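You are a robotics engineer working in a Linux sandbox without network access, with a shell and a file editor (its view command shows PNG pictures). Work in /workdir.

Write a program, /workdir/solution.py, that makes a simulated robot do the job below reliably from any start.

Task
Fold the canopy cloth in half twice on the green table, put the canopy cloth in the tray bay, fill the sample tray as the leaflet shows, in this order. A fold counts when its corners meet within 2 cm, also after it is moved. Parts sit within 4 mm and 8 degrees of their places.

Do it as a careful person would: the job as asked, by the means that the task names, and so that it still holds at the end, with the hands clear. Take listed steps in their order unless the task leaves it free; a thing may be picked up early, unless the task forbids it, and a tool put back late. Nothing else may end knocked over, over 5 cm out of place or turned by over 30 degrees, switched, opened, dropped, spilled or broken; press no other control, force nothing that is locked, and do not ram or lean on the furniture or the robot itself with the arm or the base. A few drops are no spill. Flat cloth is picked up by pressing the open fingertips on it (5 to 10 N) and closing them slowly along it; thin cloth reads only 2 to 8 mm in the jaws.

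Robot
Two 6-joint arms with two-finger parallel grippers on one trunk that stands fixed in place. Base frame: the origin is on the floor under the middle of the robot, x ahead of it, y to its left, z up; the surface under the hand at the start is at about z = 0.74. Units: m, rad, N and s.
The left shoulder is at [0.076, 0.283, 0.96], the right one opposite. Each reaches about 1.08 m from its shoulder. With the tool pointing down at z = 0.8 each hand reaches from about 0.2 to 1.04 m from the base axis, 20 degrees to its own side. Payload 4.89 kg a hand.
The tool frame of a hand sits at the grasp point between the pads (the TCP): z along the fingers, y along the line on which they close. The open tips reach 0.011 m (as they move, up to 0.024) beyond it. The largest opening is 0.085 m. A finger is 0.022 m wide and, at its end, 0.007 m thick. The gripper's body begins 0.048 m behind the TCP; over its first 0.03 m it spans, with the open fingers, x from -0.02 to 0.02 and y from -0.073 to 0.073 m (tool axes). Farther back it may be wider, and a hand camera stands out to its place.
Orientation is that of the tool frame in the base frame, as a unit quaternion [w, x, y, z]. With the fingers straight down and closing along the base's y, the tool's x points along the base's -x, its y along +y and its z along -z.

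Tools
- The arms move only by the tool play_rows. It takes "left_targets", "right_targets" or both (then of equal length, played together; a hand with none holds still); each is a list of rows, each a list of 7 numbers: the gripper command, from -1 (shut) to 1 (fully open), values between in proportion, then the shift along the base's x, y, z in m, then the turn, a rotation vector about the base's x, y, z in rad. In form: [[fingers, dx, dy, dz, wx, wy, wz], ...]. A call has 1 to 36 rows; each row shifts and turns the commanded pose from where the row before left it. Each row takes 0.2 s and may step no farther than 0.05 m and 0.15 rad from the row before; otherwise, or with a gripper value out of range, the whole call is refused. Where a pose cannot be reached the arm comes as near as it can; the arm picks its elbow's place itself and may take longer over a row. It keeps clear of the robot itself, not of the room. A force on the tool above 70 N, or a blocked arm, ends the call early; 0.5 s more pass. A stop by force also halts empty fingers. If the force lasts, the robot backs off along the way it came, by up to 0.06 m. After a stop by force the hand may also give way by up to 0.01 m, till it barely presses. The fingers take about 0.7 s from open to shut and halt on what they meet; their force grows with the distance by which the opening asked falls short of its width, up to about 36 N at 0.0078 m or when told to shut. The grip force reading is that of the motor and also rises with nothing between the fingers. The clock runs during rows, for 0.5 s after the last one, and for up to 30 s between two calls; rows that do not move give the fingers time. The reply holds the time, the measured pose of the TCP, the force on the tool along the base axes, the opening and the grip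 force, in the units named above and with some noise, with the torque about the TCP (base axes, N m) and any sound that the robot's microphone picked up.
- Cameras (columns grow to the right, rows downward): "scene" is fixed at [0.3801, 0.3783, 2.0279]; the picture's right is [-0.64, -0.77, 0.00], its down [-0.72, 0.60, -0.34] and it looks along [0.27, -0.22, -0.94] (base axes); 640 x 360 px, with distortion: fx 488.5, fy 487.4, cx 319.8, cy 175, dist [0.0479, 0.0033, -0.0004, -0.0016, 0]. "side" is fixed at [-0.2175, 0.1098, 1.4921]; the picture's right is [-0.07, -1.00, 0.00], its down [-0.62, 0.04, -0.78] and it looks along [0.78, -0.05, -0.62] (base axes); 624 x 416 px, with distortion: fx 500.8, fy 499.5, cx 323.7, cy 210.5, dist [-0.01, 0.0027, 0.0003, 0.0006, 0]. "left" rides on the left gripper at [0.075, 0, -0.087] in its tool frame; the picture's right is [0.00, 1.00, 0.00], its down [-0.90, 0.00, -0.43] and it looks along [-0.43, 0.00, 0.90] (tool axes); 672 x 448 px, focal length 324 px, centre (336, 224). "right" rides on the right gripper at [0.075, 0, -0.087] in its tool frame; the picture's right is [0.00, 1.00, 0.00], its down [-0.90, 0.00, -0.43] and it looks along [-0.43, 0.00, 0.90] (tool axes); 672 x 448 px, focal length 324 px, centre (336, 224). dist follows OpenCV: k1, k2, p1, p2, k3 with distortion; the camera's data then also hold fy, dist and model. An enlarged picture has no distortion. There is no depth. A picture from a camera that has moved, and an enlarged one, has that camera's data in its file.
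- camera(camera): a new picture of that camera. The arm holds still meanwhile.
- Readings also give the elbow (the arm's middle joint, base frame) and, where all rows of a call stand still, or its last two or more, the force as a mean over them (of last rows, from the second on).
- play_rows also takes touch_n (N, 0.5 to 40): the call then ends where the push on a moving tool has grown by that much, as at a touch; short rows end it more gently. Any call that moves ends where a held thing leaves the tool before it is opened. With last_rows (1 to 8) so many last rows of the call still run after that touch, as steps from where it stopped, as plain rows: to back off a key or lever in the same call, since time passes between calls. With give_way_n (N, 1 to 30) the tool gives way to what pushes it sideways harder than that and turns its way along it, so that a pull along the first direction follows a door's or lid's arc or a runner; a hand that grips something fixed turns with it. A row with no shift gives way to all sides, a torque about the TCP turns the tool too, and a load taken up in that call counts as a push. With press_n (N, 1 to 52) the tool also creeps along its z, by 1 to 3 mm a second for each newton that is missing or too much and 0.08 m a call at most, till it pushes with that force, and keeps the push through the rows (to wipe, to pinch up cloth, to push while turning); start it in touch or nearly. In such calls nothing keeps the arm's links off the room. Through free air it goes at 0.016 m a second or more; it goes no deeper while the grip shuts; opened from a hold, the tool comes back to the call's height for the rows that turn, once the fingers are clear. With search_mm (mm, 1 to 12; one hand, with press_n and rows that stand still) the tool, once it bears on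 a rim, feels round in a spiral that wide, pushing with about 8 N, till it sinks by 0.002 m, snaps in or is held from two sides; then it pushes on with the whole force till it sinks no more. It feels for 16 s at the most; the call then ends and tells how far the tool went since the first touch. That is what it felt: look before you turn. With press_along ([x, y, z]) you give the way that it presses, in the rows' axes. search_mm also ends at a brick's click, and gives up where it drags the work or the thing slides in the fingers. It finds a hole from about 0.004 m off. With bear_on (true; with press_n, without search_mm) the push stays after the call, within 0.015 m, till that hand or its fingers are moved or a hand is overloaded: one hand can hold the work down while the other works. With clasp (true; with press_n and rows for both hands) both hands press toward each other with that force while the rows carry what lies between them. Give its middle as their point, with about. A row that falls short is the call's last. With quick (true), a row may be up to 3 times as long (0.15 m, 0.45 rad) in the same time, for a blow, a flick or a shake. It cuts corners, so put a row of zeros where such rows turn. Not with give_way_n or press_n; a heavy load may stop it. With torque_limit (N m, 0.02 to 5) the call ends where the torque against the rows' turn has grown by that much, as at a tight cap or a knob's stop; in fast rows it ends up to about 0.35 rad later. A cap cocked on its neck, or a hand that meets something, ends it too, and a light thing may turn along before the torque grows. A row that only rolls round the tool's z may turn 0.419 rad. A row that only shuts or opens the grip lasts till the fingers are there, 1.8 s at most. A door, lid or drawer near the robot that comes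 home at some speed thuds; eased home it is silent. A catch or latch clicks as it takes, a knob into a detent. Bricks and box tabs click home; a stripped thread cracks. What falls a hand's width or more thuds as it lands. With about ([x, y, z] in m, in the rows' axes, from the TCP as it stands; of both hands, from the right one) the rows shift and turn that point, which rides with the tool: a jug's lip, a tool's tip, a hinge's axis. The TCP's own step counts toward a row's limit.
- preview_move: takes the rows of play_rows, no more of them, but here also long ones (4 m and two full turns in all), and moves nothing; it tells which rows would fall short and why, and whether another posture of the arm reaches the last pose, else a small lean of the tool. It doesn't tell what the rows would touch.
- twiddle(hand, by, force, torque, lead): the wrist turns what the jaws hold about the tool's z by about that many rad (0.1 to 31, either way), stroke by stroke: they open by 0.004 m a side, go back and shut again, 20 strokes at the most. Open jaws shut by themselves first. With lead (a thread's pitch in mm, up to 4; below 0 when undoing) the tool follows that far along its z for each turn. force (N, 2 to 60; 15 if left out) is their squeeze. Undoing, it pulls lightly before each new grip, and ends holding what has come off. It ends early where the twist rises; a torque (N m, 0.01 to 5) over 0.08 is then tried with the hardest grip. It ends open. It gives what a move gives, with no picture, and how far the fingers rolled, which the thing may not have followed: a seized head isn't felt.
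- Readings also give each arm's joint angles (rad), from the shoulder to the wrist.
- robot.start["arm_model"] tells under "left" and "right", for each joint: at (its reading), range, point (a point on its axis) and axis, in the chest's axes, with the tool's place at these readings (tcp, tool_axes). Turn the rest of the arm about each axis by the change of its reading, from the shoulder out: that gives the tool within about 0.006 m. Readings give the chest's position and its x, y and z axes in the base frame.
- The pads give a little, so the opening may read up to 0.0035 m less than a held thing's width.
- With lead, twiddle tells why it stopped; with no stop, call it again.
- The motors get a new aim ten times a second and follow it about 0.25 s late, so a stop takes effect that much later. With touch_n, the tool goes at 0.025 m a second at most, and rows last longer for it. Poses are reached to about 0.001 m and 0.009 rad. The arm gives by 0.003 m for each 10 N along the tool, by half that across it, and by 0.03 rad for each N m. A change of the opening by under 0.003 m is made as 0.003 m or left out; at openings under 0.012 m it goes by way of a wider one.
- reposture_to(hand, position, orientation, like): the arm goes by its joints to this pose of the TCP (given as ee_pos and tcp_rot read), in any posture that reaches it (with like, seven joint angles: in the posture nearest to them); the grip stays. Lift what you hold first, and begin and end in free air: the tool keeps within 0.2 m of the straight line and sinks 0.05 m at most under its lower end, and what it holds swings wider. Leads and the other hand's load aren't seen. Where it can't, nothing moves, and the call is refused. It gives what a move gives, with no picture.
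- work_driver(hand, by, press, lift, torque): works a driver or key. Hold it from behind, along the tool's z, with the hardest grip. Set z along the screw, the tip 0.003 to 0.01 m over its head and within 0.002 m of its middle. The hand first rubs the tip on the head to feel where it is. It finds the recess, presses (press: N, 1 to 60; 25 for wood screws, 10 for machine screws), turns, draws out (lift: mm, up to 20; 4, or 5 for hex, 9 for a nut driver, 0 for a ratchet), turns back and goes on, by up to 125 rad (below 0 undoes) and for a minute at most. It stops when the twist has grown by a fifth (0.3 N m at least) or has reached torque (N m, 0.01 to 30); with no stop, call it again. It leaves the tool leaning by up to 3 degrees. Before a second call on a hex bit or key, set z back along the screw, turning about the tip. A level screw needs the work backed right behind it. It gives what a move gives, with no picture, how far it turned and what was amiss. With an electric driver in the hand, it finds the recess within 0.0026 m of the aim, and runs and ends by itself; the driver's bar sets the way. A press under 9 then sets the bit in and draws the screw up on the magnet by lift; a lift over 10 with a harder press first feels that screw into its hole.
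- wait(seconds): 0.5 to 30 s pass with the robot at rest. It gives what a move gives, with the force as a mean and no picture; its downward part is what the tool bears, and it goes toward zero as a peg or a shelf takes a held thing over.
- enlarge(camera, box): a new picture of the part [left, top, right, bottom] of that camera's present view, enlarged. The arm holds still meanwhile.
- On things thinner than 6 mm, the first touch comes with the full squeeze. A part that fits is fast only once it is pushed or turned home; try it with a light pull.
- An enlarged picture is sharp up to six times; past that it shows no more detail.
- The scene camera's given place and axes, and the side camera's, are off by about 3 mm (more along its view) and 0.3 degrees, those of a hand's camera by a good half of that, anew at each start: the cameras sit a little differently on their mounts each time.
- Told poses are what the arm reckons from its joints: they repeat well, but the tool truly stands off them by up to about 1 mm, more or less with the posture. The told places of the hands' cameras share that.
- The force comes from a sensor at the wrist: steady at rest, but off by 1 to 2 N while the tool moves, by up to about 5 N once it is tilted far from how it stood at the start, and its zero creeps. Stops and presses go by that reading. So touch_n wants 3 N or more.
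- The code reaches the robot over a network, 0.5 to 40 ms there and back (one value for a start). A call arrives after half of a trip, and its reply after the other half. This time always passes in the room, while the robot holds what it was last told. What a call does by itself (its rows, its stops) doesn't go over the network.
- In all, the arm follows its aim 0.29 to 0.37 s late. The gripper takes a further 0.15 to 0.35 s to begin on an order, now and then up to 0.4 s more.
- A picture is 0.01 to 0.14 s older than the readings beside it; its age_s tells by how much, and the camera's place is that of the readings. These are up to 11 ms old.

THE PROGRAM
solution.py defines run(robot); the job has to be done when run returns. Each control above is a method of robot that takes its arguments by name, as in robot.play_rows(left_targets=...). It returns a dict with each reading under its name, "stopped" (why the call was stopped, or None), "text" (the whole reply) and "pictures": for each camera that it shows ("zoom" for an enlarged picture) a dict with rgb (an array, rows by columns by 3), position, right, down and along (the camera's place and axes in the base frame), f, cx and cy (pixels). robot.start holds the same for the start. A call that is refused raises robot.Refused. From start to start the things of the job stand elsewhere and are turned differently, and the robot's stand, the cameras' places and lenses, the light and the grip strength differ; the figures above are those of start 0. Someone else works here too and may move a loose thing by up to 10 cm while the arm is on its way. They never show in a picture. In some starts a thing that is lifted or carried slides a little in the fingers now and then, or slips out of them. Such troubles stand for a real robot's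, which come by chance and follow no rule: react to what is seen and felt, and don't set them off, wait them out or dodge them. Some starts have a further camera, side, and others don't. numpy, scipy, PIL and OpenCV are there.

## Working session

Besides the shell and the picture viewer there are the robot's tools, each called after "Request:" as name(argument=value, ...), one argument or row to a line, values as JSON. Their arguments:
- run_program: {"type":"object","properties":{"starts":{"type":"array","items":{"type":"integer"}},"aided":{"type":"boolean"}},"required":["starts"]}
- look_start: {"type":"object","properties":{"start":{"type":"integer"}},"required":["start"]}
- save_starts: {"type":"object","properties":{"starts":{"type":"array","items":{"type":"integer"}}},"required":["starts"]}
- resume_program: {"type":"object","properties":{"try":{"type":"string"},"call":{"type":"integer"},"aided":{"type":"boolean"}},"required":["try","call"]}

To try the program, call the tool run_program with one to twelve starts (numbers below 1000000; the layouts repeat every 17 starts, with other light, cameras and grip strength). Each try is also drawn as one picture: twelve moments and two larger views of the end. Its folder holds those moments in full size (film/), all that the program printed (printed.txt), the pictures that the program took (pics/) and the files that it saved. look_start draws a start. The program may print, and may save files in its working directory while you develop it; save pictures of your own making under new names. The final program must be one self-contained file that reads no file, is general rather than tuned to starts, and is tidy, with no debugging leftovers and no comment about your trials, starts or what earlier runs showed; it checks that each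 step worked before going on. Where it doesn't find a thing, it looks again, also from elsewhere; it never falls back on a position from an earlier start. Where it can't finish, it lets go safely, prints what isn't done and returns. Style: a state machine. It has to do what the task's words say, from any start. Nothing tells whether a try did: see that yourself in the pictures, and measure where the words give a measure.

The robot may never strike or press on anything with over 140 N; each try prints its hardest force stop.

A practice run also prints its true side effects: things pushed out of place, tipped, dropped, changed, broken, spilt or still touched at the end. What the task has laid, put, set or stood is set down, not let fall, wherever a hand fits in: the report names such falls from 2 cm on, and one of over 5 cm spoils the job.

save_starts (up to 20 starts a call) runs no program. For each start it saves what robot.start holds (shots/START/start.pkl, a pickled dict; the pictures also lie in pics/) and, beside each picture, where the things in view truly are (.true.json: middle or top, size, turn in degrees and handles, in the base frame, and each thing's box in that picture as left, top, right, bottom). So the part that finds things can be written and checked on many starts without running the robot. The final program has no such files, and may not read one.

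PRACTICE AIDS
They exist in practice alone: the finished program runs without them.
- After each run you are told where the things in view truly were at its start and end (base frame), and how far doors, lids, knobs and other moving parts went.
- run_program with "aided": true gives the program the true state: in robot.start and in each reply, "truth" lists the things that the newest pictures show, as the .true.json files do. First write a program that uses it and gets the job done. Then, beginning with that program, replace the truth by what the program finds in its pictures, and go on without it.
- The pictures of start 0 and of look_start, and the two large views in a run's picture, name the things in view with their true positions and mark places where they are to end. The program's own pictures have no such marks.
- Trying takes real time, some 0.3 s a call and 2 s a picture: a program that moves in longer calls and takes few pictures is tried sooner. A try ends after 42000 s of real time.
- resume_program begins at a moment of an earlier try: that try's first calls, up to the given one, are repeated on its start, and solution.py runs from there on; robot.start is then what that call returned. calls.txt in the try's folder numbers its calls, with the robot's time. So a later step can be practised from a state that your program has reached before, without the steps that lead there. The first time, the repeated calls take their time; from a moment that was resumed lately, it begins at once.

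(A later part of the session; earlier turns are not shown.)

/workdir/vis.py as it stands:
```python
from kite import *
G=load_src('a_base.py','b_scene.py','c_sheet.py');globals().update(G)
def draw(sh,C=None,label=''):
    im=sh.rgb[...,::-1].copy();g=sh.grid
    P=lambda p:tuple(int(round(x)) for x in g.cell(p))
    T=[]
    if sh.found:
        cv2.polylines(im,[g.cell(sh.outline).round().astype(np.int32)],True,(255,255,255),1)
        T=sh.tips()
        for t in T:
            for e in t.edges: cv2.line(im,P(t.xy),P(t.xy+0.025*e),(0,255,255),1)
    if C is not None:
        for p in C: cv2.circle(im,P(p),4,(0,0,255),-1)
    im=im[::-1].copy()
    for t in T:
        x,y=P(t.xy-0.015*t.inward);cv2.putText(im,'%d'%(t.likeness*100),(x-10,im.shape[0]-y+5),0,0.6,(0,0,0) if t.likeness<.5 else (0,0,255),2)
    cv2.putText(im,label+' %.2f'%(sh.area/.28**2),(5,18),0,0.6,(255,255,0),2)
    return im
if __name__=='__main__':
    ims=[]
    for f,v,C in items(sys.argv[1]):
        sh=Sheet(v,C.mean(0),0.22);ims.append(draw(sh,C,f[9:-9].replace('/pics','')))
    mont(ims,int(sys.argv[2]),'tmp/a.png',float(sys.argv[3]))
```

```bash
cd /workdir && cat src/e_parts.py
```

```text
# ---------------------------------------------------------------- seeing the parts

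class Kind:
    """A sort of part, made of convex pieces of (height, radius) in mm.

    Upright, the fingertips go down to hold; toppled, it is taken at its waist.
    It looks the same after a turn by period, or after any turn if that is None.
    """

    def __init__(self, pieces, hold, waist, period=None):
        self.pieces = [np.vstack([Edges.ring((0, 0), r, z, 32).points for z, r in piece]) / 1000 for piece in pieces]
        self.z, self.r = np.vstack(pieces).T / 1000
        self.height, self.radius = self.z[-1], self.r.max()
        self.hold, self.waist, self.period = hold, waist, period
        self.width = 2 * max(np.interp(hold, self.z, self.r), self.r[self.z >= hold].max())
        self.skin = np.vstack([Edges.ring((0, 0), np.interp(z, self.z, self.r), z, 12).points
                               for z in np.union1d(self.z, np.linspace(0, self.height, 8))])


KINDS = {
    "handle": Kind([[(0, 20), (76, 20), (78, 18.8)]], 0.055, 0.03, 2 * np.pi),
    "runner": Kind([[(0, 14), (2, 15), (7, 15), (12, 10)], [(14, 9), (41, 9)], [(42, 11.2), (45, 11.2)]], 0.028, 0.023, np.pi / 4),
    "knob": Kind([[(0, 17.3), (18, 18), (25, 17.4), (31, 13.7), (36, 7.5), (38, 1)]], 0.01, 0.016),
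    "ferrule": Kind([[(0, 9), (3, 9.4), (12, 9.5), (25, 8.7), (40, 7), (55, 5)]], 0.009, 0.016),
    "finial": Kind([[(0, 12), (17, 12), (22, 11), (26, 8.3), (29, 4.3), (30, 1)]], 0.007, 0.013),
}

# Bounds of log(red / green), log(blue / green) and log(brightness), each less that of the table.
COLOURS = {
    "red": [(0.9, 3.0), (-0.4, 0.5), (-3.0, 0.2)],
    "black": [(-0.25, 0.35), (-0.25, 0.5), (-4.0, -0.9)],
    "blue": [(-1.0, 0.1), (0.55, 2.0), (-2.0, 0.3)],
    "yellow": [(0.25, 0.7), (-3.0, -0.6), (-1.2, 0.5)],
    "white": [(0.1, 0.4), (0.05, 0.42), (-0.6, 2.0)],
    "brown": [(0.35, 0.8), (-0.4, 0.28), (-1.6, 0.2)],
    "pink": [(0.5, 0.95), (0.33, 0.8), (-0.6, 1.0)],
    "gold": [(0.1, 0.7), (-3.0, -0.5), (-1.8, 0.3)],
    "silver": [(0.1, 0.4), (0.05, 0.45), (-0.7, 2.0)],
    "teal": [(-1.5, -0.2), (0.1, 0.55), (-1.2, 0.4)],
}

# The leaflet's steps: each part with its socket. The handles' buttons face the tray's label.
LEAFLET = [("red", "handle", 0), ("black", "handle", 1), ("blue", "handle", 2), ("yellow", "handle", 3),
           ("black", "runner", 4), ("white", "runner", 7), ("brown", "knob", 5), ("pink", "knob", 6),
           ("brown", "ferrule", 8), ("gold", "ferrule", 11), ("silver", "finial", 9), ("teal", "finial", 10)]
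BUTTON_HEADING = -np.pi / 2

# Half of the wire clip on a handle's top, whose closed end points to the button.
CLIP = np.array([(8.5, 0), (7.5, 4), (4.5, 6.5), (1, 7.3), (-3.5, 6.5), (-6.5, 4.7), (-8.3, 3), (-10.3, 4.5)]) / 1000


class Tints:
    """What a view shows: where the table or the tray's plate is bare, and where something strange covers them."""

    def __init__(self, view, tray, things=()):
        self.view, self.plate = view.without(things), Block(tray.frame.origin, TRAY, PLATE, tray.frame.yaw)
        self.shades = np.sqrt(cv2.GaussianBlur(view.rgb.astype(np.float32), (0, 0), 1.0) / 255)
        green, colours = greenness(view.rgb), log_colours(view.rgb, 0.7)
        pixels = np.stack(np.meshgrid(np.arange(view.width), np.arange(view.height)), -1)
        if (green > 0.7).mean() > 0.05:
            tray.table_colour = np.median(colours[green > 0.7], 0)
        red, mid, blue = (colours - tray.table_colour).transpose(2, 0, 1)
        self.values = np.stack([red - mid, blue - mid, (red + mid + blue) / 3], -1)
        plate, vague = self._on_tray(tray, pixels)
        on_table = inside(view.ground(pixels), TABLE - 0.008) & (view.ray(pixels)[..., 2] < 0)
        self.judged = (on_table & ~vague | (green > 0.7)).astype(np.float32)
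        self.bare = np.maximum(green * (self.values[..., 2] > -1.0), plate) * self.judged
        self.strange = self.judged - self.bare

    def _on_tray(self, tray, pixels):
        """The pixels that show the bare plate, and those of the tray on which a part would not stand out."""
        spots = tray.frame.from_base(self.view.ground(pixels, PLATE))[..., :2]
        over = inside(spots, TRAY + 0.008) | inside(tray.frame.from_base(self.view.ground(pixels)), TRAY + 0.004)
        label = inside(spots, (0.103, 0.018), (0, -0.171))
        plain = inside(spots, (0.186, 0.172), (0, -0.086)) & ~label
        for centre, radius in SOCKETS:
            plain[over] &= np.linalg.norm(spots[over] - centre, axis=-1) > radius + 0.002
        sample = self.values[plain & (self.view.free > 0)]
        off = self.values - (np.median(sample, 0) if len(sample) > 200 else [0.25, 0.28, -0.2])
        tint = np.hypot(off[..., 0], off[..., 1])
        clear = (tint > 0.3 + 0.25 * label) | (off[..., 2] > 0.3) & ~label
        cloth = (spots[..., 1] > -0.005) & (off[..., 1] - off[..., 0] > 0.15)
        return plain & (tint < 0.2) & (np.abs(off[..., 2] + 0.25) < 0.55), over & (cloth | ~plain & ~clear)

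    def match(self, colour):
        low, high = np.array(COLOURS[colour], np.float32).T
        return cv2.inRange(self.values, low, high) / np.float32(255) * self.strange

    def strange_area(self, centre, reach):
        """How much of the table around centre is covered by something unknown."""
        grid = Grid(centre[:2] - reach, centre[:2] + reach, 0.002)
        points = grid.points()
        covered = self.view.shows(points) & (self.view.sample(points, self.strange) > 0.7) & inside(points, TABLE - 0.03)
        return ndimage.binary_opening(covered, iterations=2).sum() * grid.step ** 2


class Part:
    """One of the samples: where its foot is, if that is known, where its axis points, and how it is turned."""

    SLIDING, TUMBLING = np.array([1, 1, 0, 0, 0]), np.ones(5)

    def __init__(self, colour, kind, socket):
        self.name, self.colour, self.kind, self.socket = f"{colour} {kind}", colour, KINDS[kind], socket
        self.foot, self.axes, self.turn = None, np.eye(3), None
        self.seated = self.doubtful = False
        self.not_at = []

    def placed(self, points):
        return self.foot + np.asarray(points) @ self.axes.T

    def points(self):
        return self.placed(self.kind.skin)

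    def middle(self):
        return self.placed(0.45 * self.kind.height * UP)

    def tilt(self):
        return float(np.arccos(np.clip(self.axes[2, 2], -1, 1)))

    def upright(self):
        return self.tilt() < 0.2

    def block(self):
        span = self.kind.height * self.axes[:2, 2]
        return Block(self.foot[:2] + span / 2, (norm(span), 0.0), self.points()[:, 2].max(), heading(span), self.kind.radius)

    def posed(self, middle, axes):
        """A copy of the part with its middle there."""
        part = copy.copy(self)
        part.foot, part.axes, part.turn = middle - 0.45 * self.kind.height * axes[:, 2], axes, None
        return part

    def standing(self, foot):
        return self.posed(foot + 0.45 * self.kind.height * UP, np.eye(3))

    def inverted(self):
        return self.posed(self.placed(0.55 * self.kind.height * UP), self.axes * [1, -1, -1])

    def take_pose(self, other):
        self.foot, self.axes, self.turn = other.foot, other.axes, other.turn

    # -- fitting its outline

    def _nudged(self, change):
        """A copy that is shifted, and tipped so that its ends shift by as much, about its middle."""
        spin = Rotation.from_rotvec(self.axes[:, :2] @ change[3:] / (0.5 * self.kind.height))
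        return self.posed(self.middle() + change[:3], spin.as_matrix() @ self.axes)

    def _outline(self, view, spacing):
        """Points on its outline in the view, in its own axes, and their outward normals in the picture."""
        rims = []
        for piece in self.kind.pieces:
            pixels = view.pixel(self.placed(piece))
            order = cv2.convexHull(pixels.astype(np.float32), returnPoints=False)[:, 0]
            sides = pixels[np.roll(order, -1)] - pixels[order]
            lengths = np.linalg.norm(sides, axis=1) + 1e-9
            rims.append((piece[order], pixels[order], sides[:, ::-1] * [1, -1] / lengths[:, None], lengths))
        found = []
        for points, _, normals, lengths in rims:
            marks = np.interp(np.arange(0, lengths.sum(), spacing), np.cumsum([0, *lengths]), np.arange(len(lengths) + 1))
            k = marks.astype(int) % len(lengths)
            points = points[k] + (marks % 1)[:, None] * (np.roll(points, -1, 0) - points)[k]
            pixels = view.pixel(self.placed(points))[:, None]
            outer = np.all([((pixels - corners) * out).sum(-1).max(1) > -0.3 for _, corners, out, _ in rims], 0)
            found.append(np.hstack([points, normals[k]])[outer])
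        return np.hsplit(np.vstack(found), [3])

    def _probe(self, tints, cover, reach):
        """Across each point of its outline, how well the edge would fit at 81 steps; and the steps per change of pose."""
        view = tints.view
        scale = view.focal[0] / max((self.middle() - view.eye) @ view.axes[2], 0.05)
        points, normals = self._outline(view, 0.0015 * scale)
        pixels, step = view.pixel(self.placed(points)), scale * reach / 28
        probes = (pixels[:, None] + step * np.arange(-40, 41)[:, None] * normals[:, None]).astype(np.float32)
        shades, cover, free = (cv2.remap(image, probes, None, cv2.INTER_LINEAR) for image in (tints.shades, cover, view.free))
        blur = max(0.8, 1.0 / step)
        slope = np.linalg.norm(ndimage.gaussian_filter1d(shades, blur, 1, order=1), axis=-1) * blur
        edge = np.clip((slope - ndimage.gaussian_filter1d(slope, 3 * blur, 1)) / 0.008 - 0.25, 0, 1)
        edge = ndimage.gaussian_filter1d(ndimage.maximum_filter1d(edge, 5, 1), 1.5, 1)
        band = int(np.clip(0.003 * scale / step, 4, 12))
        region = ndimage.correlate1d(cover, [1 / band] * band + [0] + [-1 / band] * band, 1)
        seen = ndimage.minimum_filter1d(free, 9, 1) * (tints.plate.gap(self.placed(points)) > 0)[:, None]
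        moves = [((view.pixel(self._nudged(1e-4 * way).placed(points)) - pixels) * normals).sum(1) for way in np.eye(5)]
        return seen * (edge + 0.6 * region) / 1.6, seen[:, 40], np.array(moves) / (1e-4 * step)

    def fitted(self, sights, reaches, freedom):
        """A copy of the part whose outline fits these (Tints, cover) best, near its pose; and how well, 1 at best."""
        part, score, chance = self, 0.0, np.random.default_rng(0)
        sights = [(tints, cover) for tints, cover in sights if tints.view.frames(self.points())]
        for reach in reaches if sights else ():
            merits, seen, moves = zip(*[part._probe(tints, cover, reach) for tints, cover in sights])
            merits, seen, moves = np.vstack(merits), np.concatenate(seen), np.hstack(moves)
            best, spread = np.zeros(5), 0.35 * reach * freedom
            for _ in range(4):
                changes = np.vstack([best, best + spread * chance.standard_normal((200, 5))])
                steps = np.clip(np.rint(40 + changes @ moves), 0, 80).astype(int)
                scores = merits[np.arange(len(merits)), steps].sum(1) / max(seen.sum(), 0.4 * len(seen))
                scores -= 0.02 * (np.linalg.norm(changes, axis=1) / reach) ** 2
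                best, score, spread = changes[scores.argmax()], scores.max(), 0.45 * spread
            part = part._nudged(best)
        return part, float(score)

    def covers(self, sights):
        """Each of these Tints with a picture of how likely the part is what it shows."""
        return [(tints, 0.4 * tints.strange + 0.6 * tints.match(self.colour)) for tints in sights]

    # -- finding it

    def _colour_score(self, sights, grid, levels, heights):
        """For each cell, how much of the part's colour shows at these heights over it: 1 at best, under 0 if bare."""
        total, weight = 0.0, 0.0
        near, wide = 0.4 * self.kind.radius / grid.step, int(6 * (self.kind.radius + self.kind.height / 4) / grid.step)
        for tints in sights:
            layers = np.dstack([tints.match(self.colour), tints.bare, tints.judged]) * tints.view.free[..., None]
            for z in heights:
                hits, bare, seen = tints.view.sample(grid.points() + (levels + z)[..., None] * UP, layers).transpose(2, 0, 1)
                total += cv2.GaussianBlur(hits - 0.7 * bare, (0, 0), near) - 2 * cv2.blur(hits, (wide, wide))
                weight += cv2.GaussianBlur(seen, (0, 0), near)
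        return total / np.maximum(weight, len(heights))

    def find(self, sights, tray):
        """Puts the part, upright, where its colour and shape show best; False if they show nowhere."""
        grid = Grid([-0.3, FRONT], TABLE / 2, 0.003)
        points, covers = grid.points(), self.covers(sights)
        levels = PLATE * (tray.block().beside(points) < 0)
        score = np.maximum(*(self._colour_score(sights, grid, levels, heights)
                             for heights in (np.array([0.3, 0.6, 0.9]) * self.kind.height, [self.kind.radius])))
        for spot in self.not_at:
            score[np.linalg.norm(points[..., :2] - spot[:2], axis=-1) < 0.025] = 0
        found = []
        for _ in range(4):
            _, top, _, cell = cv2.minMaxLoc(score)
            if top < 0.08:
                break
            part, shape = self.standing(at(grid.place(cell), levels[cell[::-1]])).fitted(covers, (0.02, 0.01), self.SLIDING)
            unmoved = self.foot is not None and norm((part.foot - self.foot)[:2]) < 0.01
            found.append((top + shape + 0.3 * (unmoved and top + shape > 0.55), unmoved, part))
            score[np.linalg.norm(points[..., :2] - grid.place(cell), axis=-1) < 0.025] = 0
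        if not found:
            self.foot, self.doubtful, self.not_at = None, True, []
            return False
        merit, unmoved, part = max(found, key=lambda entry: entry[0])
        self.doubtful |= merit < 0.55 or self.foot is not None and not unmoved
        self.take_pose(part)
        return True

    def examine(self, sights, tray):
        """Finds how the part lies near its place from close pictures from several sides; gives how well that fits."""
        covers = self.covers(sights)
        grid = Grid(self.middle()[:2] - 0.051, self.middle()[:2] + 0.051, 0.003)
        cells = np.array([grid.points(z) for z in np.arange(0.003, 0.08, 0.003)])
        votes = sum(tints.view.sample(cells.reshape(-1, cells.shape[2], 3), (cover - 2 * tints.bare) * tints.view.free)
                    for tints, cover in covers).reshape(cells.shape[:3])
        votes = ndimage.gaussian_filter(np.maximum(votes, 0) ** 2, 0.3 * self.kind.radius / grid.step)
        labels, _ = ndimage.label(votes >= 0.6 * votes.max())
        middle = cells[labels == labels.flat[votes.argmax()]].mean(0)
        starts = [Rotation.from_euler("yz", [tilt, 360 * k / count], degrees=True).as_matrix()
                  for tilt, count in ((0, 1), (45, 6), (90, 12), (135, 6), (180, 1)) for k in range(count)]
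        parts = [self.posed(middle, axes) for axes in starts]
        for reaches, kept in (((0.014, 0.01), 7), ((0.01, 0.006, 0.004), 3), ((0.004, 0.003), 1)):
            fits = sorted((part.fitted(covers, reaches, self.TUMBLING) for part in parts), key=lambda fit: -fit[1])
            parts = [part for part, _ in fits[:kept]]
        sunk = [self.standing(tray.place(SOCKETS[k][0], FLOOR)) for k in tray.open if SOCKETS[k][1] > self.kind.radius]
        fits += [part.fitted(covers, (0.004, 0.003), self.SLIDING) for part in sunk if norm((part.foot - middle)[:2]) < 0.03]
        part, score = max(fits, key=lambda fit: fit[1])
        self.take_pose(part)
        return score

    # -- its turn

    def read_turn(self, view):
        """Reads its turn off a close picture; False if it is a handle whose top does not show there."""
        if self.kind is KINDS["runner"]:
            self.turn = self.notch_turn(view)
        if self.kind is KINDS["handle"]:
            self.turn, shine = self.clip_turn(view)
            return shine > 0.06
        return True

    def clip_turn(self, view):
        """Where the wire clip on a handle's top points, and how clearly it shows."""
        half = np.vstack([np.linspace(a, b, 4) for a, b in zip(CLIP, CLIP[1:])])
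        wire = np.vstack([half, half * [1, -1]])
        grid = Grid([-0.015] * 2, [0.015] * 2, 0.0002)
        top = cv2.GaussianBlur(view.sample(self.placed(grid.points(self.kind.height - 0.001)), brightness(view.rgb)), (0, 0), 0.8)
        top = cv2.GaussianBlur(ndimage.grey_closing(top, 11) - ndimage.grey_opening(top, 11), (0, 0), 1.5)
        shifts = Grid([-0.0024] * 2, [0.0024] * 2, 0.0003).points()[..., :2].reshape(-1, 1, 2)
        shine, turn = max((grid.read(top, shifts + turned(wire, turn)).mean(1).max(), turn)
                          for turn in np.radians(np.arange(0, 360, 1.5)))
        return turn, shine - np.median(top)

    def notch_turn(self, view):
        """Where one of the eight notches in a runner's foot points."""
        ring = Edges.ring(self.foot, 0.0138, self.foot[2] + 0.005, 192)
        angles = np.arctan2(ring.normals[:, 1], ring.normals[:, 0])
        facing = np.clip(np.cos(angles - heading(view.eye - self.foot)) + 0.5, 0, 1)
        shade = view.sample(ring.points[None], log_colours(view.rgb, 1.0))[0].mean(-1)
        shade = (shade - ndimage.uniform_filter1d(shade, 24, mode="wrap")) * facing
        return float(np.angle(-shade @ np.exp(8j * angles))) / 8


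def find_parts(parts, views, tray, things):
    """Finds the loose parts, the biggest first; what a found one covers counts no more for the others."""
    sights = [Tints(view, tray, things + [part for part in parts if part.seated]) for view in views]
    for part in sorted(parts, key=lambda part: (-part.kind.radius * part.kind.height, part.colour == "black")):
        if not part.seated and part.find(sights, tray):
            for tints in sights:
                tints.view.hide(part.middle() + 0.85 * (part.points() - part.middle()))
```

```bash
cd /workdir && cat src/f_fill.py
```

```text
# ---------------------------------------------------------------- handling the parts

class Grip(collections.namedtuple("Grip", "yaw pitch height bite width opening")):
    """The hand on a part: how far up its axis the pads are, how far the fingertips go past that, and the jaws."""

    SQUEEZE = 0.011

    def on(self, part):
        pose = Pose(part.placed(self.height * UP), self.yaw, self.pitch * toward(self.yaw))
        return pose.backed(finger_length(self.width) - self.bite)


# A part's next move: the grip where it is, the grip at the goal, the part at the goal, and whether that is its socket.
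Move = collections.namedtuple("Move", "start end goal seats")


class Planner:
    """Chooses how a part is taken, where it goes, and by which way."""

    HAND = "right"
    CLEAR, GAP, BITE = 0.1, 0.02, 0.012

    def __init__(self, rig, tray):
        self.rig, self.tray = rig, tray

    def home(self, part):
        """A copy of the part in its socket."""
        return part.standing(self.tray.place(SOCKETS[part.socket][0], FLOOR))

    def hover(self, pose):
        return pose.backed(self.CLEAR / -pose.axes[2, 2])

    def sunk(self, part, grip):
        """How deep the fingertips would be in the table or the plate."""
        pose = grip.on(part)
        fingers = pose.p + hand_outline(grip.width)[0] @ pose.axes.T
        return -min(self.rig.blocks[name].gap(fingers).min() for name in Rig.FLOORS)

    def _room(self, part, grip):
        """The least gap for the open hand on and over the part, up to 1 cm, or -1 if it does not reach there."""
        rig, pose = self.rig, grip.on(part)
        poses = [pose, pose.moved(self.CLEAR * UP), self.hover(pose)]
        if not all(rig.reaches(self.HAND, pose) for pose in poses):
            return -1.0
        return min(0.01, *(rig.room(self.HAND, pose, grip.opening, [part.name]) for pose in poses))

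    def _grips(self, part, yaws, pitches, depths, width, opening):
        """(merit, grip) for each yaw and pitch that has room, at the first (height, bite) that stays off the floor."""
        rig, now = self.rig, self.rig.pose(self.HAND)
        roll, bearing = wrap(now.yaw - rig.bearing(self.HAND, now.p)), rig.bearing(self.HAND, part.foot)
        for yaw in yaws:
            for pitch in pitches:
                grips = (Grip(yaw, pitch, *depth, width, min(opening, JAW_MAX)) for depth in depths)
                grip = next((grip for grip in grips if self.sunk(part, grip) < -0.001), None)
                room = self._room(part, grip) if grip else -1.0
                if room > 0.0012:
                    yield room + 0.5 * grip.bite - 0.001 * abs(wrap(yaw - bearing) - roll), grip

    def move(self, part):
        """The move that brings the part nearest to being seated, or None."""
        if part.upright():
            any_yaw = self.rig.bearing(self.HAND, part.foot) + np.radians(np.arange(0, 360, 7.5))
            if part.kind is not KINDS["handle"] or part.turn is None:
                return self._move_upright(part, any_yaw)
            off_button = part.turn + np.radians(np.add.outer([0, 180], [0, 15, -15, 30, -30, 38, -38, 44, -44]).ravel())
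            return self._move_upright(part, off_button) or self._move_upright(part, any_yaw)
        options = itertools.chain(self._across(part, 0.0, 0.013), self._endwise(part), *(
            self._across(part, askew, spare) for spare in (0.013, 0.005) for askew in (0.01, 0.25, -0.25, 0.5, -0.5, 0.7, -0.7)))
        return self._to_free_spot(part, options)

    def _move_upright(self, part, yaws):
        rig, kind, goal = self.rig, part.kind, self.home(part)
        bearings = [rig.bearing(self.HAND, foot) for foot in (part.foot, goal.foot)]
        depths = [(kind.hold + self.BITE, bite) for bite in (self.BITE, 0.009, 0.006)]
        socket_room = functools.cache(lambda grip: self._room(goal, grip) if self.sunk(goal, grip) < 0.0075 else -1.0)
        direct, other = [], []
        for spare, lean in itertools.product((0.01, 0.006), [*np.arange(0.0, 0.55, 0.1), *np.arange(0.6, 0.97, 0.04)]):
            if direct and max(merit for merit, _ in direct) > 0.024 - 0.03 * lean or other and spare < 0.01 and not lean:
                break
            for merit, grip in self._grips(part, yaws, {lean, -lean}, depths, kind.width, kind.width + spare):
                other.append((merit - 0.03 * lean, grip))
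                for yaw in self._socket_yaws(part, grip.yaw):
                    end = grip._replace(yaw=yaw, opening=kind.width + 0.005)
                    if socket_room(end) > 0.0005:
                        twist = abs(wrap(yaw - bearings[1]) - wrap(grip.yaw - bearings[0]))
                        direct.append((other[-1][0] + socket_room(end) - 0.0005 * twist, Move(grip, end, goal, True)))
        if direct:
            return max(direct, key=lambda option: option[0])[1]
        return self._to_free_spot(part, [(grip, grip.pitch, None) for _, grip in sorted(other, reverse=True)])

    def _socket_yaws(self, part, yaw):
        """The yaws at the socket that turn the part as the leaflet shows, if it is taken at this yaw."""
        period = part.kind.period
        if period is None or part.turn is None:
            return self.tray.frame.yaw + np.radians(np.arange(0, 360, 15))
        return yaw + self.tray.frame.yaw + BUTTON_HEADING - part.turn + np.arange(0, 2 * np.pi - 0.01, period)

    def _across(self, part, askew, spare):
        """Options for a toppled part with the jaws on its sides: first to stand it up, then to lay it elsewhere."""
        kind, axis = part.kind, part.axes[:, 2]
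        yaws = heading(axis) + askew + np.radians(np.arange(0, 360, 30 if axis[2] < -0.98 else 180))
        opening = 2 * kind.radius / np.cos(askew) + 0.03 * abs(askew) + spare
        standing, laying = [], []
        for most in (0.008, 0.004):
            depths = list(itertools.product((kind.waist, kind.hold + self.BITE), np.arange(most, -0.001, -0.002)))
            for merit, grip in self._grips(part, yaws, np.arange(-1.0, 1.01, 0.1), depths, kind.width, opening):
                side = np.copysign(1.0, axis[:2] @ toward(grip.yaw))
                for options, rest, way in [(laying, np.pi / 2, np.pi * (side < 0))] + [(standing, 0.0, None)] * (abs(askew) < 0.1):
                    pitch = grip.pitch + side * (part.tilt() - rest)
                    if abs(pitch) < 1.05:
                        options.append((merit - 0.02 * (grip.pitch ** 2 + pitch ** 2), (grip, pitch, way)))
        for options in (standing, laying):
            yield from (option for _, option in sorted(options, key=lambda entry: -entry[0]))

    def _endwise(self, part):
        """Options for laying a lying part elsewhere with the jaws on its ends."""
        kind, axis = part.kind, part.axes[:, 2]
        yaws = heading(axis) + np.array([0.5, -0.5] if abs(axis[2]) < 0.25 else []) * np.pi
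        depths = [(kind.height / 2, bite) for bite in (0.01, 0.006, 0.003)]
        grips = self._grips(part, yaws, np.arange(-0.8, 0.81, 0.1), depths, kind.height, kind.height + 0.012)
        for _, grip in sorted(grips, key=lambda entry: 0.02 * entry[1].pitch ** 2 - entry[0]):
            yield grip, grip.pitch, heading(axis) - grip.yaw

    def aside(self, part, move):
        """The move that stands a held part on the table instead, or None."""
        return self._to_free_spot(part, [(move.start._replace(yaw=move.end.yaw), move.end.pitch, None)])

    def _free_spots(self, part):
        """Clear places near the part and its socket, where the hand can come from any side."""
        rig, found = self.rig, []
        spots = Grid([-0.1, FRONT + 0.05], [TABLE[0] / 2 - 0.05, 0.05], 0.02).points().reshape(-1, 3)
        space = np.min([block.beside(spots) for name, block in rig.blocks.items() if name not in ("table", part.name)], 0)
        cost = sum(np.linalg.norm(spots - foot, axis=1) for foot in (part.foot, self.home(part).foot)) / 2
        cost += 3 * np.maximum(rig.blocks["table"].beside(spots), -0.1) - 10 * np.minimum(space, 0.06 if part.upright() else 0.08)
        for k in np.argsort(cost):
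            bearing = rig.bearing(self.HAND, spots[k])
            far = at(spots[k, :2] + 0.02 * toward(bearing), 0.18)
            if space[k] > part.kind.radius + 0.015 and all(norm(spots[k] - spot) > 0.045 for spot in found) \
                    and all(rig.reaches(self.HAND, Pose(far, bearing + turn)) for turn in (-2, 0, 2)):
                found.append(spots[k])
                if len(found) == 8:
                    break
        return found

    def _can_raise(self, part):
        """Whether the hand has room to take the lying part slantwise from its top, as it must to stand it up."""
        kind = part.kind
        return self._room(part, Grip(heading(-part.axes[:, 2]), 0.7, kind.waist, 0.0, kind.width, 2 * kind.radius + 0.013)) > 0.008

    def _to_free_spot(self, part, options):
        """The first option that has room at a free spot, or None.

        An option is a grip, the pitch at the end, and where the part then points, from the hand's yaw;
        None for that if it stands. It is laid with its top toward the robot, from where it is easy to stand up.
        """
        spots = self._free_spots(part)
        for grip, pitch, way in options:
            for spot in spots:
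                wanted, most = (grip.yaw, 180) if way is None else (self.rig.bearing(self.HAND, spot) + np.pi - way, 60)
                for turn in sorted(np.radians(np.arange(-most, most + 1, 20)), key=abs):
                    end, goal = grip._replace(yaw=wanted + turn, pitch=pitch), part.standing(spot)
                    if way is not None:
                        goal = part.posed(at(spot, part.kind.radius), Rotation.from_euler("yz", [np.pi / 2, end.yaw + way]).as_matrix())
                    if self.sunk(goal, end) > -0.001:
                        break
                    if self._room(goal, end) > 0.006 and (way is None or self._can_raise(goal)):
                        return Move(grip, end, goal, False)
        return None

    def _track(self, part, start, end):
        """Four points over the table, joined by a way that keeps off tall things, the cloth and the edges."""
        rig, grid = self.rig, Grid(-TABLE / 2 - 0.1, TABLE / 2 + 0.1, 0.01)
        points = grid.points()
        ground = np.max([block.top * (block.beside(points) < (0.08 if name == "leaflet" else part.kind.radius + 0.018))
                         for name, block in rig.blocks.items() if name != part.name], 0)
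        root = rig.frame.from_base(rig.arms[self.HAND].root)[:2]
        beyond = np.linalg.norm(points[..., :2] - root, axis=-1) - max(norm(start - root), norm(end - root), 0.75)
        toll = 1 + (ground / 0.025) ** 2 + 20 * inside(self.tray.frame.from_base(points), BAY_SIZE + 0.04, BAY)
        toll += 300 * np.maximum(rig.blocks["table"].beside(points) + 0.06, 0) + 3000 * np.maximum(beyond, 0)
        best, chance = np.linspace(start, end, 4), np.random.default_rng(0)
        for spread in (0.1, 0.05, 0.02, 0.01):
            tracks = best + np.pad(spread * chance.standard_normal((300, 2, 2)), ((1, 0), (1, 1), (0, 0)))
            tolls = grid.read(toll, np.linspace(tracks[:, :-1], tracks[:, 1:], 30)).mean(0)
            best = tracks[(tolls * np.linalg.norm(np.diff(tracks, axis=1), axis=-1)).sum(1).argmin()]
        return best

    def _clear(self, part, load, width, pose):
        """The pose at the height where the load has a gap under it and the hand has room, and that room."""
        points = pose.p + load @ pose.axes.T
        rise = max(block.top - points[(block.beside(points) < 0.01) | (name == "table"), 2].min(initial=1.0)
                   for name, block in self.rig.blocks.items() if name not in (part.name, "leaflet"))
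        pose = pose.moved((rise + self.GAP) * UP)
        while True:
            room = self.rig.room(self.HAND, pose, width, [part.name])
            if room > 0.01 or (pose.p + load @ pose.axes.T)[:, 2].min() > self.CLEAR:
                return pose, min(room, 0.01)
            pose = pose.moved(0.01 * UP)

    def way(self, part, move):
        """Poses that carry the held part to over its goal, never far over what lies beneath it."""
        rig = self.rig
        start, end = (rig.unwound(self.HAND, pose) for pose in (rig.pose(self.HAND), move.end.on(move.goal)))
        load = (move.goal.points() - end.p) @ end.axes
        track = self._track(part, start.p[:2], end.p[:2])
        along = np.cumsum([0, *np.linalg.norm(np.diff(track, axis=0), axis=1)])
        turns = np.array([[start.yaw, start.lean @ toward(start.yaw)], [end.yaw, move.end.pitch]])
        steps = np.linspace(0, 1, 2 + int(along[-1] / 0.015 + np.abs(turns[1] - turns[0]).sum() / 0.2))
        ways = []
        for going, turning in ((steps, steps), (1.5 * steps, 2 * steps - 1), (1.5 * steps - 0.5, 2 * steps)):
            places = np.column_stack([np.interp(going * along[-1], along, track[:, k]) for k in (0, 1)])
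            angles = turns[0] + np.clip(turning, 0, 1)[:, None] * (turns[1] - turns[0])
            poses, rooms = zip(*[self._clear(part, load, move.end.width, Pose(at(xy, 0.1), yaw, pitch * toward(yaw)))
                                 for xy, (yaw, pitch) in zip(places, angles)])
            heights = ndimage.grey_dilation([pose.p[2] for pose in poses], structure=[-0.05, -0.025, 0, 0, 0, -0.025, -0.05], mode="nearest")
            poses = [pose.placed(at(pose.p, z)) for pose, z in zip(poses, heights)]
            ways.append((min(rooms) - max(0, max(rig.posture(self.HAND, pose).stretch for pose in poses) - Rig.STRETCH), poses))
            if ways[-1][0] >= 0.01:
                break
        return max(ways, key=lambda way: way[0])[1]


class Filler:
    """Looks at the parts, takes them from the table and sets them into their sockets."""

    HAND = Planner.HAND
    SLANTED = np.array([-0.47, 0.0, 0.883])

    def __init__(self, rig, tray):
        self.rig, self.tray = rig, tray
        self.planner = Planner(rig, tray)
        self.parts = [Part(*step) for step in LEAFLET]
        self.wide = None

    def note_places(self):
        """Brings the things that the arms keep clear of up to date."""
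        frame, blocks = self.tray.frame, {name: self.rig.blocks[name] for name in ("table", "leaflet")}
        blocks["plate"] = Block(frame.origin, TRAY, PLATE, frame.yaw)
        for k, side in enumerate(np.array([(1, 0), (-1, 0), (0, 1), (0, -1)])):
            blocks[f"rim {k}"] = Block(self.tray.place(side * (TRAY / 2 - 0.003)), np.where(side, 0.006, TRAY), RIM, frame.yaw)
        for part in self.parts:
            if part.seated:
                part.take_pose(self.planner.home(part))
            if part.foot is not None:
                blocks[part.name] = part.block()
        self.rig.blocks = blocks

    def besides(self, part):
        """Everything that may hide the part."""
        return [other for other in self.parts if other is not part and other.foot is not None] + [self.rig.blocks["leaflet"]]

    def travel(self, pose, jaws):
        """Takes the empty hand to a pose over the parts, round the leaflet if that is in the way."""
        rig, start = self.rig, self.rig.pose(self.HAND)
        rig.jaws[self.HAND], top = jaws, max(start.p[2], pose.p[2])
        ways = [[pose]] + [[end.placed([end.p[0] + aside, min(end.p[1], front), top + rise]) for end in (start, pose)] + [pose]
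                           for aside, front, rise in ((0.0, 1.0, 0.0), (0.02, -0.03, 0.0), (0.07, -0.05, 0.03))]
        rig.go(self.HAND, *max(ways, key=lambda way: min(rig.room_along(self.HAND, way), 0.02)))

    # -- looking

    def survey(self, spots):
        rig, views = self.rig, []
        for spot in spots:
            bearing = rig.bearing(self.HAND, at(spot, 0))
            self.travel(rig.facing(self.HAND, at(spot, 0), 0.45, np.pi * (np.cos(bearing) < 0)), JAW_MAX)
            views.append(rig.view(self.HAND))
        return views

    def see_tray(self, view, afresh=False):
        """Brings the tray's place up to date; False if the view does not show it."""
        view = view.without([part for part in self.parts if part.foot is not None])
        found = self.tray.follow(view, (0.006, 0.003, 0.0015), 18) or afresh and self.tray.search(view)
        self.note_places()
        return found

    def _close_up(self, part, spare):
        """Tints of an enlarged picture of the part and of so much around it."""
        self.wide = self.rig.view(self.HAND)
        box = self.wide.box((part.points()[:, None] + spare * np.vstack([np.eye(3), -np.eye(3)])).reshape(-1, 3))
        return Tints(self.rig.view(self.HAND, box), self.tray, self.besides(part))

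    def sight(self, part, grip):
        """Measures an upright part from over it; False if it does not show so there."""
        self.travel(self.planner.hover(grip.on(part)), grip.opening)
        tints = self._close_up(part, 0.009)
        fit, self.score = max((part.fitted(part.covers([tints]), reaches, Part.SLIDING)
                               for reaches in ((0.01, 0.005, 0.002), (0.004, 0.002))), key=lambda fit: fit[1])
        part.take_pose(fit)
        return self.score > (0.15 if part.colour == "silver" else 0.33) and part.read_turn(tints.view)

    def crowded(self, part):
        """Whether the last picture shows something unknown beside the part."""
        things = self.besides(part) + [part, self.tray.block()]
        return Tints(self.wide, self.tray, things).strange_area(part.foot, 0.07) > 0.00015

    def is_home(self, part):
        off = part.foot - self.planner.home(part).foot
        if not part.upright() or norm(off[:2]) > 0.005 or abs(off[2]) > 0.006:
            return False
        return part.kind is not KINDS["handle"] or abs(wrap(part.turn - self.tray.frame.yaw - BUTTON_HEADING)) < np.radians(6)

    def _look_from(self, part, yaw, pitch=0.0):
        rig, bearing = self.rig, self.rig.bearing(self.HAND, part.middle())
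        poses = [rig.facing(self.HAND, part.middle(), distance, bearing + np.clip(wrap(yaw + turn - bearing), -2.4, 2.4), self.SLANTED, pitch)
                 for distance in (0.27, 0.33, 0.42, 0.55) for turn in (0.0, 0.5, -0.5)]
        self.travel(max(poses, key=lambda pose: min(rig.room(self.HAND, pose, JAW_MAX), 0.025)), JAW_MAX)
        return self._close_up(part, 0.055 - part.kind.radius)

    def examine(self, part):
        """Looks at the part from three sides to find how it stands or lies; False if it is not there."""
        bearing = self.rig.bearing(self.HAND, part.middle())
        sights = [self._look_from(part, bearing + turn) for turn in (-2.0, 0.0, 2.0)]
        self.score = part.examine(sights, self.tray)
        if self.score < 0.25:
            return False
        if part.kind is KINDS["handle"]:
            if part.axes[:, 2] @ at(-toward(bearing), 1.5) < 0:
                part.take_pose(part.inverted())
            end = sights[1] if part.upright() else self._look_from(part, heading(-part.axes[:, 2]), 0.35)
            if not part.read_turn(end.view):
                part.take_pose(part.inverted())
        if part.upright():
            floors = np.array([FLOOR, PLATE] if self.tray.block().beside(part.foot) < 0 else [0.0])
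            part.take_pose(part.standing(at(part.middle(), floors[np.abs(floors - part.foot[2]).argmin()])))
            part.read_turn(sights[1].view)
        return True

    # -- the moves

    def holds(self, grip):
        return -Grip.SQUEEZE + 0.002 < self.rig.width(self.HAND) - grip.width < 0.009

    def pick(self, part, grip):
        """Closes the jaws on the part; False if the hand meets something first or finds nothing."""
        rig, pose = self.rig, grip.on(part)
        self.travel(pose.moved(Planner.CLEAR * UP), grip.opening)
        rig.go(self.HAND, pose.placed(at(pose.p, part.points()[:, 2].max() + 0.035)))
        if not rig.go(self.HAND, pose, touch_n=5):
            return False
        rig.set_jaws({self.HAND: grip.width - Grip.SQUEEZE})
        return self.holds(grip)

    def carry(self, part, move):
        """Lifts the held part and takes it to over its goal; False if the hand is stopped or has lost it."""
        first, *way = self.planner.way(part, move)
        return all(self.rig.go(self.HAND, *poses, speed=0.12) and self.holds(move.end) for poses in ([first], way))

    def let_go(self, grip):
        rig = self.rig
        rig.set_jaws({self.HAND: grip.opening})
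        pose = rig.pose(self.HAND)
        rig.go(self.HAND, pose.moved(0.03 * UP), speed=0.06)
        rig.go(self.HAND, pose.moved(Planner.CLEAR * UP))

    def release(self, grip):
        """Opens the hand where it is, after lowering what it may still hold until that touches."""
        if self.rig.jaws[self.HAND] < grip.width and self.holds(grip):
            self.rig.go(self.HAND, self.rig.pose(self.HAND).moved(-0.15 * UP), touch_n=3)
        self.let_go(grip)

    def lower(self, move):
        """Brings the held part straight down to its goal, or until it touches."""
        rig, pose, height = self.rig, move.end.on(move.goal), self.rig.pose(self.HAND).p[2]
        if rig.go(self.HAND, pose.placed(at(pose.p, height)), pose.placed(at(pose.p, min(height, pose.p[2] + 0.03))), speed=0.1):
            rig.go(self.HAND, pose.moved(-0.004 * UP), touch_n=3)

    def insert(self, move):
        """Lowers the held part into its socket, feeling for it if need be; False if it does not go in."""
        rig, bottom = self.rig, move.end.on(move.goal).p[2] + max(self.planner.sunk(move.goal, move.end), 0.0)
        self.lower(move)
        for feeling in (dict(press_n=7, give_way_n=2), dict(press_n=8, search_mm=5)):
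            if self.holds(move.end) and rig.pose(self.HAND).p[2] > bottom + 0.0035:
                rig.play({self.HAND: [rig.row(self.HAND)] * 4}, press_along=[0.0, 0.0, -1.0], **feeling)
        return self.holds(move.end) and rig.pose(self.HAND).p[2] <= bottom + 0.0035
```

```bash
cd /workdir && grep -n "STATE\|SNAP\|HEIGHT\|FRONT" runs/052_start818/notes.txt | tail -32 | cut -c1-260; ls runs/052_start818 | tail -40 | tr '\n' ' '; cat vw.py snaps.py
```

```text
121:109 237 STATE square_up 
129:116 252 STATE inspect_flat 
132:119 260 SNAP square_up-inspect_flat [[-233, -34, 1], [-217, -307, 18], [55, -300, 10], [44, -20, 2]] top18 pairs[272, 274, 392] area1.00 sides [280. 279. 281. 276.] flaws [7. 3. 5. 5.]
133:119 260 STATE smooth 
139:124 269 STATE inspect_flat 
141:126 272 SNAP smooth-inspect_flat [[-239, -41, 1], [-228, -320, 14], [51, -305, 9], [33, -27, 2]] top14 pairs[272, 279, 393] area1.00 sides [286. 277. 277. 278.] flaws [4. 2. 5. 5.]
142:126 272 STATE choose_fold 
145:130 278 HEIGHT 3 1.2 1.0
146:130 278 STATE fold_once 
162:144 313 STATE inspect_strip 
165:147 322 SNAP fold_once-inspect_strip [[-195, -334, 3], [-190, -330, 16], [88, -332, 12], [88, -335, 1]] top16 pairs[11, 14, 283] area0.51 sides [288. 140. 280. 140.] flaws 
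167:149 324 STATE bring_to_edge 
172:153 336 STATE inspect_edge 
174:155 339 SNAP bring_to_edge-inspect_edge [[16, -356, -6], [11, -355, 12], [11, -77, 14], [14, -77, 1]] top14 pairs[13, 19, 280] area0.50 sides [139. 287. 139. 276.] flaws 
175:155 339 STATE fold_again 
176:155 339 FRONT -0.3367820092054282 0.28423354 0.021116644 -0.008976099081337452
195:175 367 STATE inspect_packet 
197:177 372 SNAP fold_again-inspect_packet [[12, -194, 3], [12, -193, 1], [17, -199, 2], [17, -199, 1]] top24 pairs[1, 2, 8] area0.26 sides [143. 146. 141. 143.] flaws 
198:177 372 STATE pat_packet 
209:188 390 SNAP inspect_packet-pat_packet [[12, -185, 4], [12, -185, 1], [17, -192, 3], [16, -192, 2]] top22 pairs[1, 3, 9] area0.26 sides [143. 144. 141. 143.] flaws 
211:190 391 STATE bring_to_edge 
216:194 407 STATE inspect_edge 
218:196 410 SNAP bring_to_edge-inspect_edge [[-68, -357, -2], [-68, -356, -7], [-73, -350, -4], [-72, -349, -6]] top18 pairs[2, 5, 10] area0.26 sides [141. 141. 143. 147.] flaws 
219:196 410 STATE stow 
221:198 414 FRONT -0.3365702319042079 0.14385504 0.02097547 -0.0006072039832361042
236:213 442 STATE inspect_bay 
239:217 448 SNAP stow-inspect_bay [[156, -90, 10], [157, -94, 8], [153, -92, 8], [153, -90, 7]] top24 pairs[2, 4, 6] area0.27 sides [143. 144. 146. 144.] flaws 
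250:228 467 SNAP stow-inspect_bay [[135, -74, 8], [157, -98, 8], [152, -96, 8], [152, -94, 7]] top29 pairs[2, 5, 33] area0.29 sides [146. 143. 150. 159.] flaws 
251:228 467 STATE inspect_flat 
254:231 475 SNAP inspect_bay-inspect_flat [[135, -74, 8], [157, -98, 8], [152, -96, 8], [152, -94, 7]] top29 pairs[2, 5, 33] area0.29 sides [162. 143. 141. 158.] flaws 
255:231 475 STATE spread 
256:231 475 STATE finish 
view_054_left.pkl view_075_left.pkl view_081_left.pkl view_103_left.pkl view_109_left.pkl view_119_left.pkl view_126_left.pkl view_128_left.pkl view_130_left.pkl view_132_left.pkl view_133_right.pkl view_139_left.pkl view_140_right.pkl view_147_left.pkl view_149_left.pkl view_155_left.pkl view_157_left.pkl view_162_left.pkl view_164_left.pkl view_166_left.pkl view_167_left.pkl view_169_left.pkl view_171_left.pkl view_173_left.pkl view_175_left.pkl view_177_left.pkl view_188_left.pkl view_190_left.pkl view_196_left.pkl view_198_right.pkl view_200_right.pkl view_205_right.pkl view_207_right.pkl view_209_right.pkl view_211_right.pkl view_213_right.pkl view_215_right.pkl view_217_right.pkl view_228_right.pkl view_231_left.pkl # vw.py cols scale file... : crops of saved views around the cloth, truth corners numbered
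from vis import *
def loadv(f):
    d,T,yaw,P=pickle.load(open(f,'rb'));v=View.__new__(View);v.__dict__=d;v.rgb=cv2.imdecode(d['rgb'],1);v.free=cv2.imdecode(d['free'],0);return v,T,P
if __name__=='__main__':
    ims=[]
    for f in sys.argv[3:]:
        v,T,P=loadv(f);im=v.rgb[...,::-1].copy()
        if 'canopy cloth' in T and 'own_corners' in T['canopy cloth']:
            for k,p in enumerate(v.pixel(T['canopy cloth']['own_corners'])):
                p=tuple(int(x) for x in p);cv2.circle(im,p,3,(0,0,255),1);cv2.putText(im,str(k),(p[0]+5,p[1]),0,0.5,(0,255,255),1)
        cv2.putText(im,f.split('runs/')[-1][:-4],(5,18),0,0.55,(255,255,0),1);ims.append(im)
    mont(ims,int(sys.argv[1]),'tmp/a.png',float(sys.argv[2]))
from vis import *
def load(f):
    d,C=pickle.load(open(f,'rb'));sh=Sheet.__new__(Sheet);sh.__dict__=d;g=Grid.__new__(Grid);g.__dict__=d['grid'];sh.grid=g;sh.stripes=sh.stripes.astype(np.float32)
    return sh,C
if __name__=='__main__':
    os.system('rm -f tmp/a.png')
    cols=int(sys.argv[3]);ims=[]
    for run in sorted(glob.glob('runs/'+sys.argv[1])):
        fs=sorted(f for t in sys.argv[2].split(',') for f in glob.glob(run+'/snap_*'+t+'*.pkl'))
        if len(sys.argv)>5: fs=eval('fs['+sys.argv[5]+']')
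        for f in fs:
            sh,C=load(f);im=draw(sh,C,run.split('start')[-1]+' '+f.split('snap_')[-1][:-4]);ims.append(cv2.resize(im,(500,500)))
        while len(ims)%cols and len(sys.argv)<=6: ims.append(np.zeros((500,500,3),np.uint8))
    mont(ims,cols,'tmp/a.png',float(sys.argv[4]))
```

```bash
cd /workdir && tail -45 runs/052_start818/notes.txt | cut -c1-220
```

```text
192 397 l [ -55. -257.    2.] F[-1. -1.  2.] w75.3 ['touch_n']
193 405 l [  -0. -287.    2.] F[-1.  0.  3.] w75.3 ['press_n', 'press_along']
194 407 l [  -0. -287.  100.] F[-1. -0.  0.] w74.7 []
194 407 STATE inspect_edge 
195 410 l [  -0. -275.  249.] F[-1. -0. -0.] w84.9 []
196 410 SNAP bring_to_edge-inspect_edge [[-68, -357, -2], [-68, -356, -7], [-73, -350, -4], [-72, -349, -6]] top18 pairs[2, 5, 10] area0.26 sides [141. 141. 143. 147.] flaws 
196 410 STATE stow 
197 414 l [-488. -431.  311.] F[-0. -0. -0.] w84.9 r [ 223. -162.  245.] F[ 0. -1.  0.] w84.9 []
198 414 FRONT -0.3365702319042079 0.14385504 0.02097547 -0.0006072039832361042
199 418 r [ -22. -370.  130.] F[0. 0. 0.] w84.9 []
201 420 r [ -20. -368.    1.] F[0. 0. 2.] w84.9 []
202 422 r [ -22. -328.    1.] F[-0.  1.  1.] w84.9 []
203 424 r [ -21. -328.   38.] F[-0.  1.  1.] w84.9 []
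204 427 r [ -20. -340.    3.] F[-0.  3.  9.] w2.7 []
205 427     [[-69, -357, 13], [-69, -357, 6], [-72, -351, 7], [-71, -350, -2]] top19 pairs[7, 7, 17]
206 433 r [205.  44. 193.] F[-0.  0. -0.] w2.7 []
207 433     [[157, 42, 212], [156, 38, 211], [153, 43, 206], [176, 9, 187]] top211 pairs[4, 7, 46]
208 438 r [205. -70.  19.] F[-0.  1.  2.] w2.7 []
209 438     [[157, -78, 37], [157, -81, 33], [153, -76, 30], [156, -87, 18]] top37 pairs[5, 7, 21]
210 440 r [205. -64.  23.] F[-0. -0.  0.] w15.9 []
211 440     [[158, -86, 26], [160, -90, 23], [155, -87, 22], [156, -87, 18]] top37 pairs[4, 5, 8]
212 442 r [205. -94. 123.] F[0. 0. 0.] w15.9 []
213 442     [[156, -90, 10], [157, -94, 8], [153, -92, 8], [153, -90, 7]] top24 pairs[2, 4, 6]
213 442 STATE inspect_bay 
214 446 r [ 224. -161.  245.] F[ 0. -0. -0.] w85.2 []
216 448 r [233. -46. 245.] F[ 0. -1.  0.] w85.2 []
217 448 SNAP stow-inspect_bay [[156, -90, 10], [157, -94, 8], [153, -92, 8], [153, -90, 7]] top24 pairs[2, 4, 6] area0.27 sides [143. 144. 146. 144.] flaws 
218 452 r [217. -72.  27.] F[ 0. -0.  0.] w0.0 []
219 454 r [217. -78.   9.] F[ 1. -0.  2.] w0.0 ['touch_n']
220 455 r [190. -73.  27.] F[ 1.  0. -0.] w0.0 []
221 456 r [190. -78.   9.] F[1. 1. 1.] w0.0 ['touch_n']
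222 457 r [172. -57.  27.] F[ 0.  0. -0.] w0.0 []
223 459 r [172. -62.   9.] F[ 1. -1.  1.] w0.0 ['touch_n']
224 460 r [160. -76.  26.] F[ 0. -1.  0.] w0.0 []
225 462 r [160. -82.   9.] F[ 0. -0.  1.] w0.0 ['touch_n']
226 463 r [161. -82.  79.] F[ 1. -1. -1.] w0.0 []
227 467 r [229. -43. 245.] F[ 0. -0. -1.] w85.2 []
228 467 SNAP stow-inspect_bay [[135, -74, 8], [157, -98, 8], [152, -96, 8], [152, -94, 7]] top29 pairs[2, 5, 33] area0.29 sides [146. 143. 150. 159.] flaws 
228 467 STATE inspect_flat 
229 470 r [ 575. -399.  311.] F[ 1. -0. -0.] w85.2 []
230 475 l [ 157. -185.  461.] F[-1. -0.  0.] w84.9 []
231 475 SNAP inspect_bay-inspect_flat [[135, -74, 8], [157, -98, 8], [152, -96, 8], [152, -94, 7]] top29 pairs[2, 5, 33] area0.29 sides [162. 143. 141. 158.] flaws 
231 475 STATE spread 
231 475 STATE finish 
232 479 l [-488. -431.  312.] F[-0. -0.  0.] w84.9 r [ 575. -398.  311.] F[ 0. -1. -0.] w85.2 []
```

```bash
cd /workdir && python vw.py 2 1.0 runs/052_start818/view_217_right.pkl runs/052_start818/view_228_right.pkl
```

```text
(no output)
```

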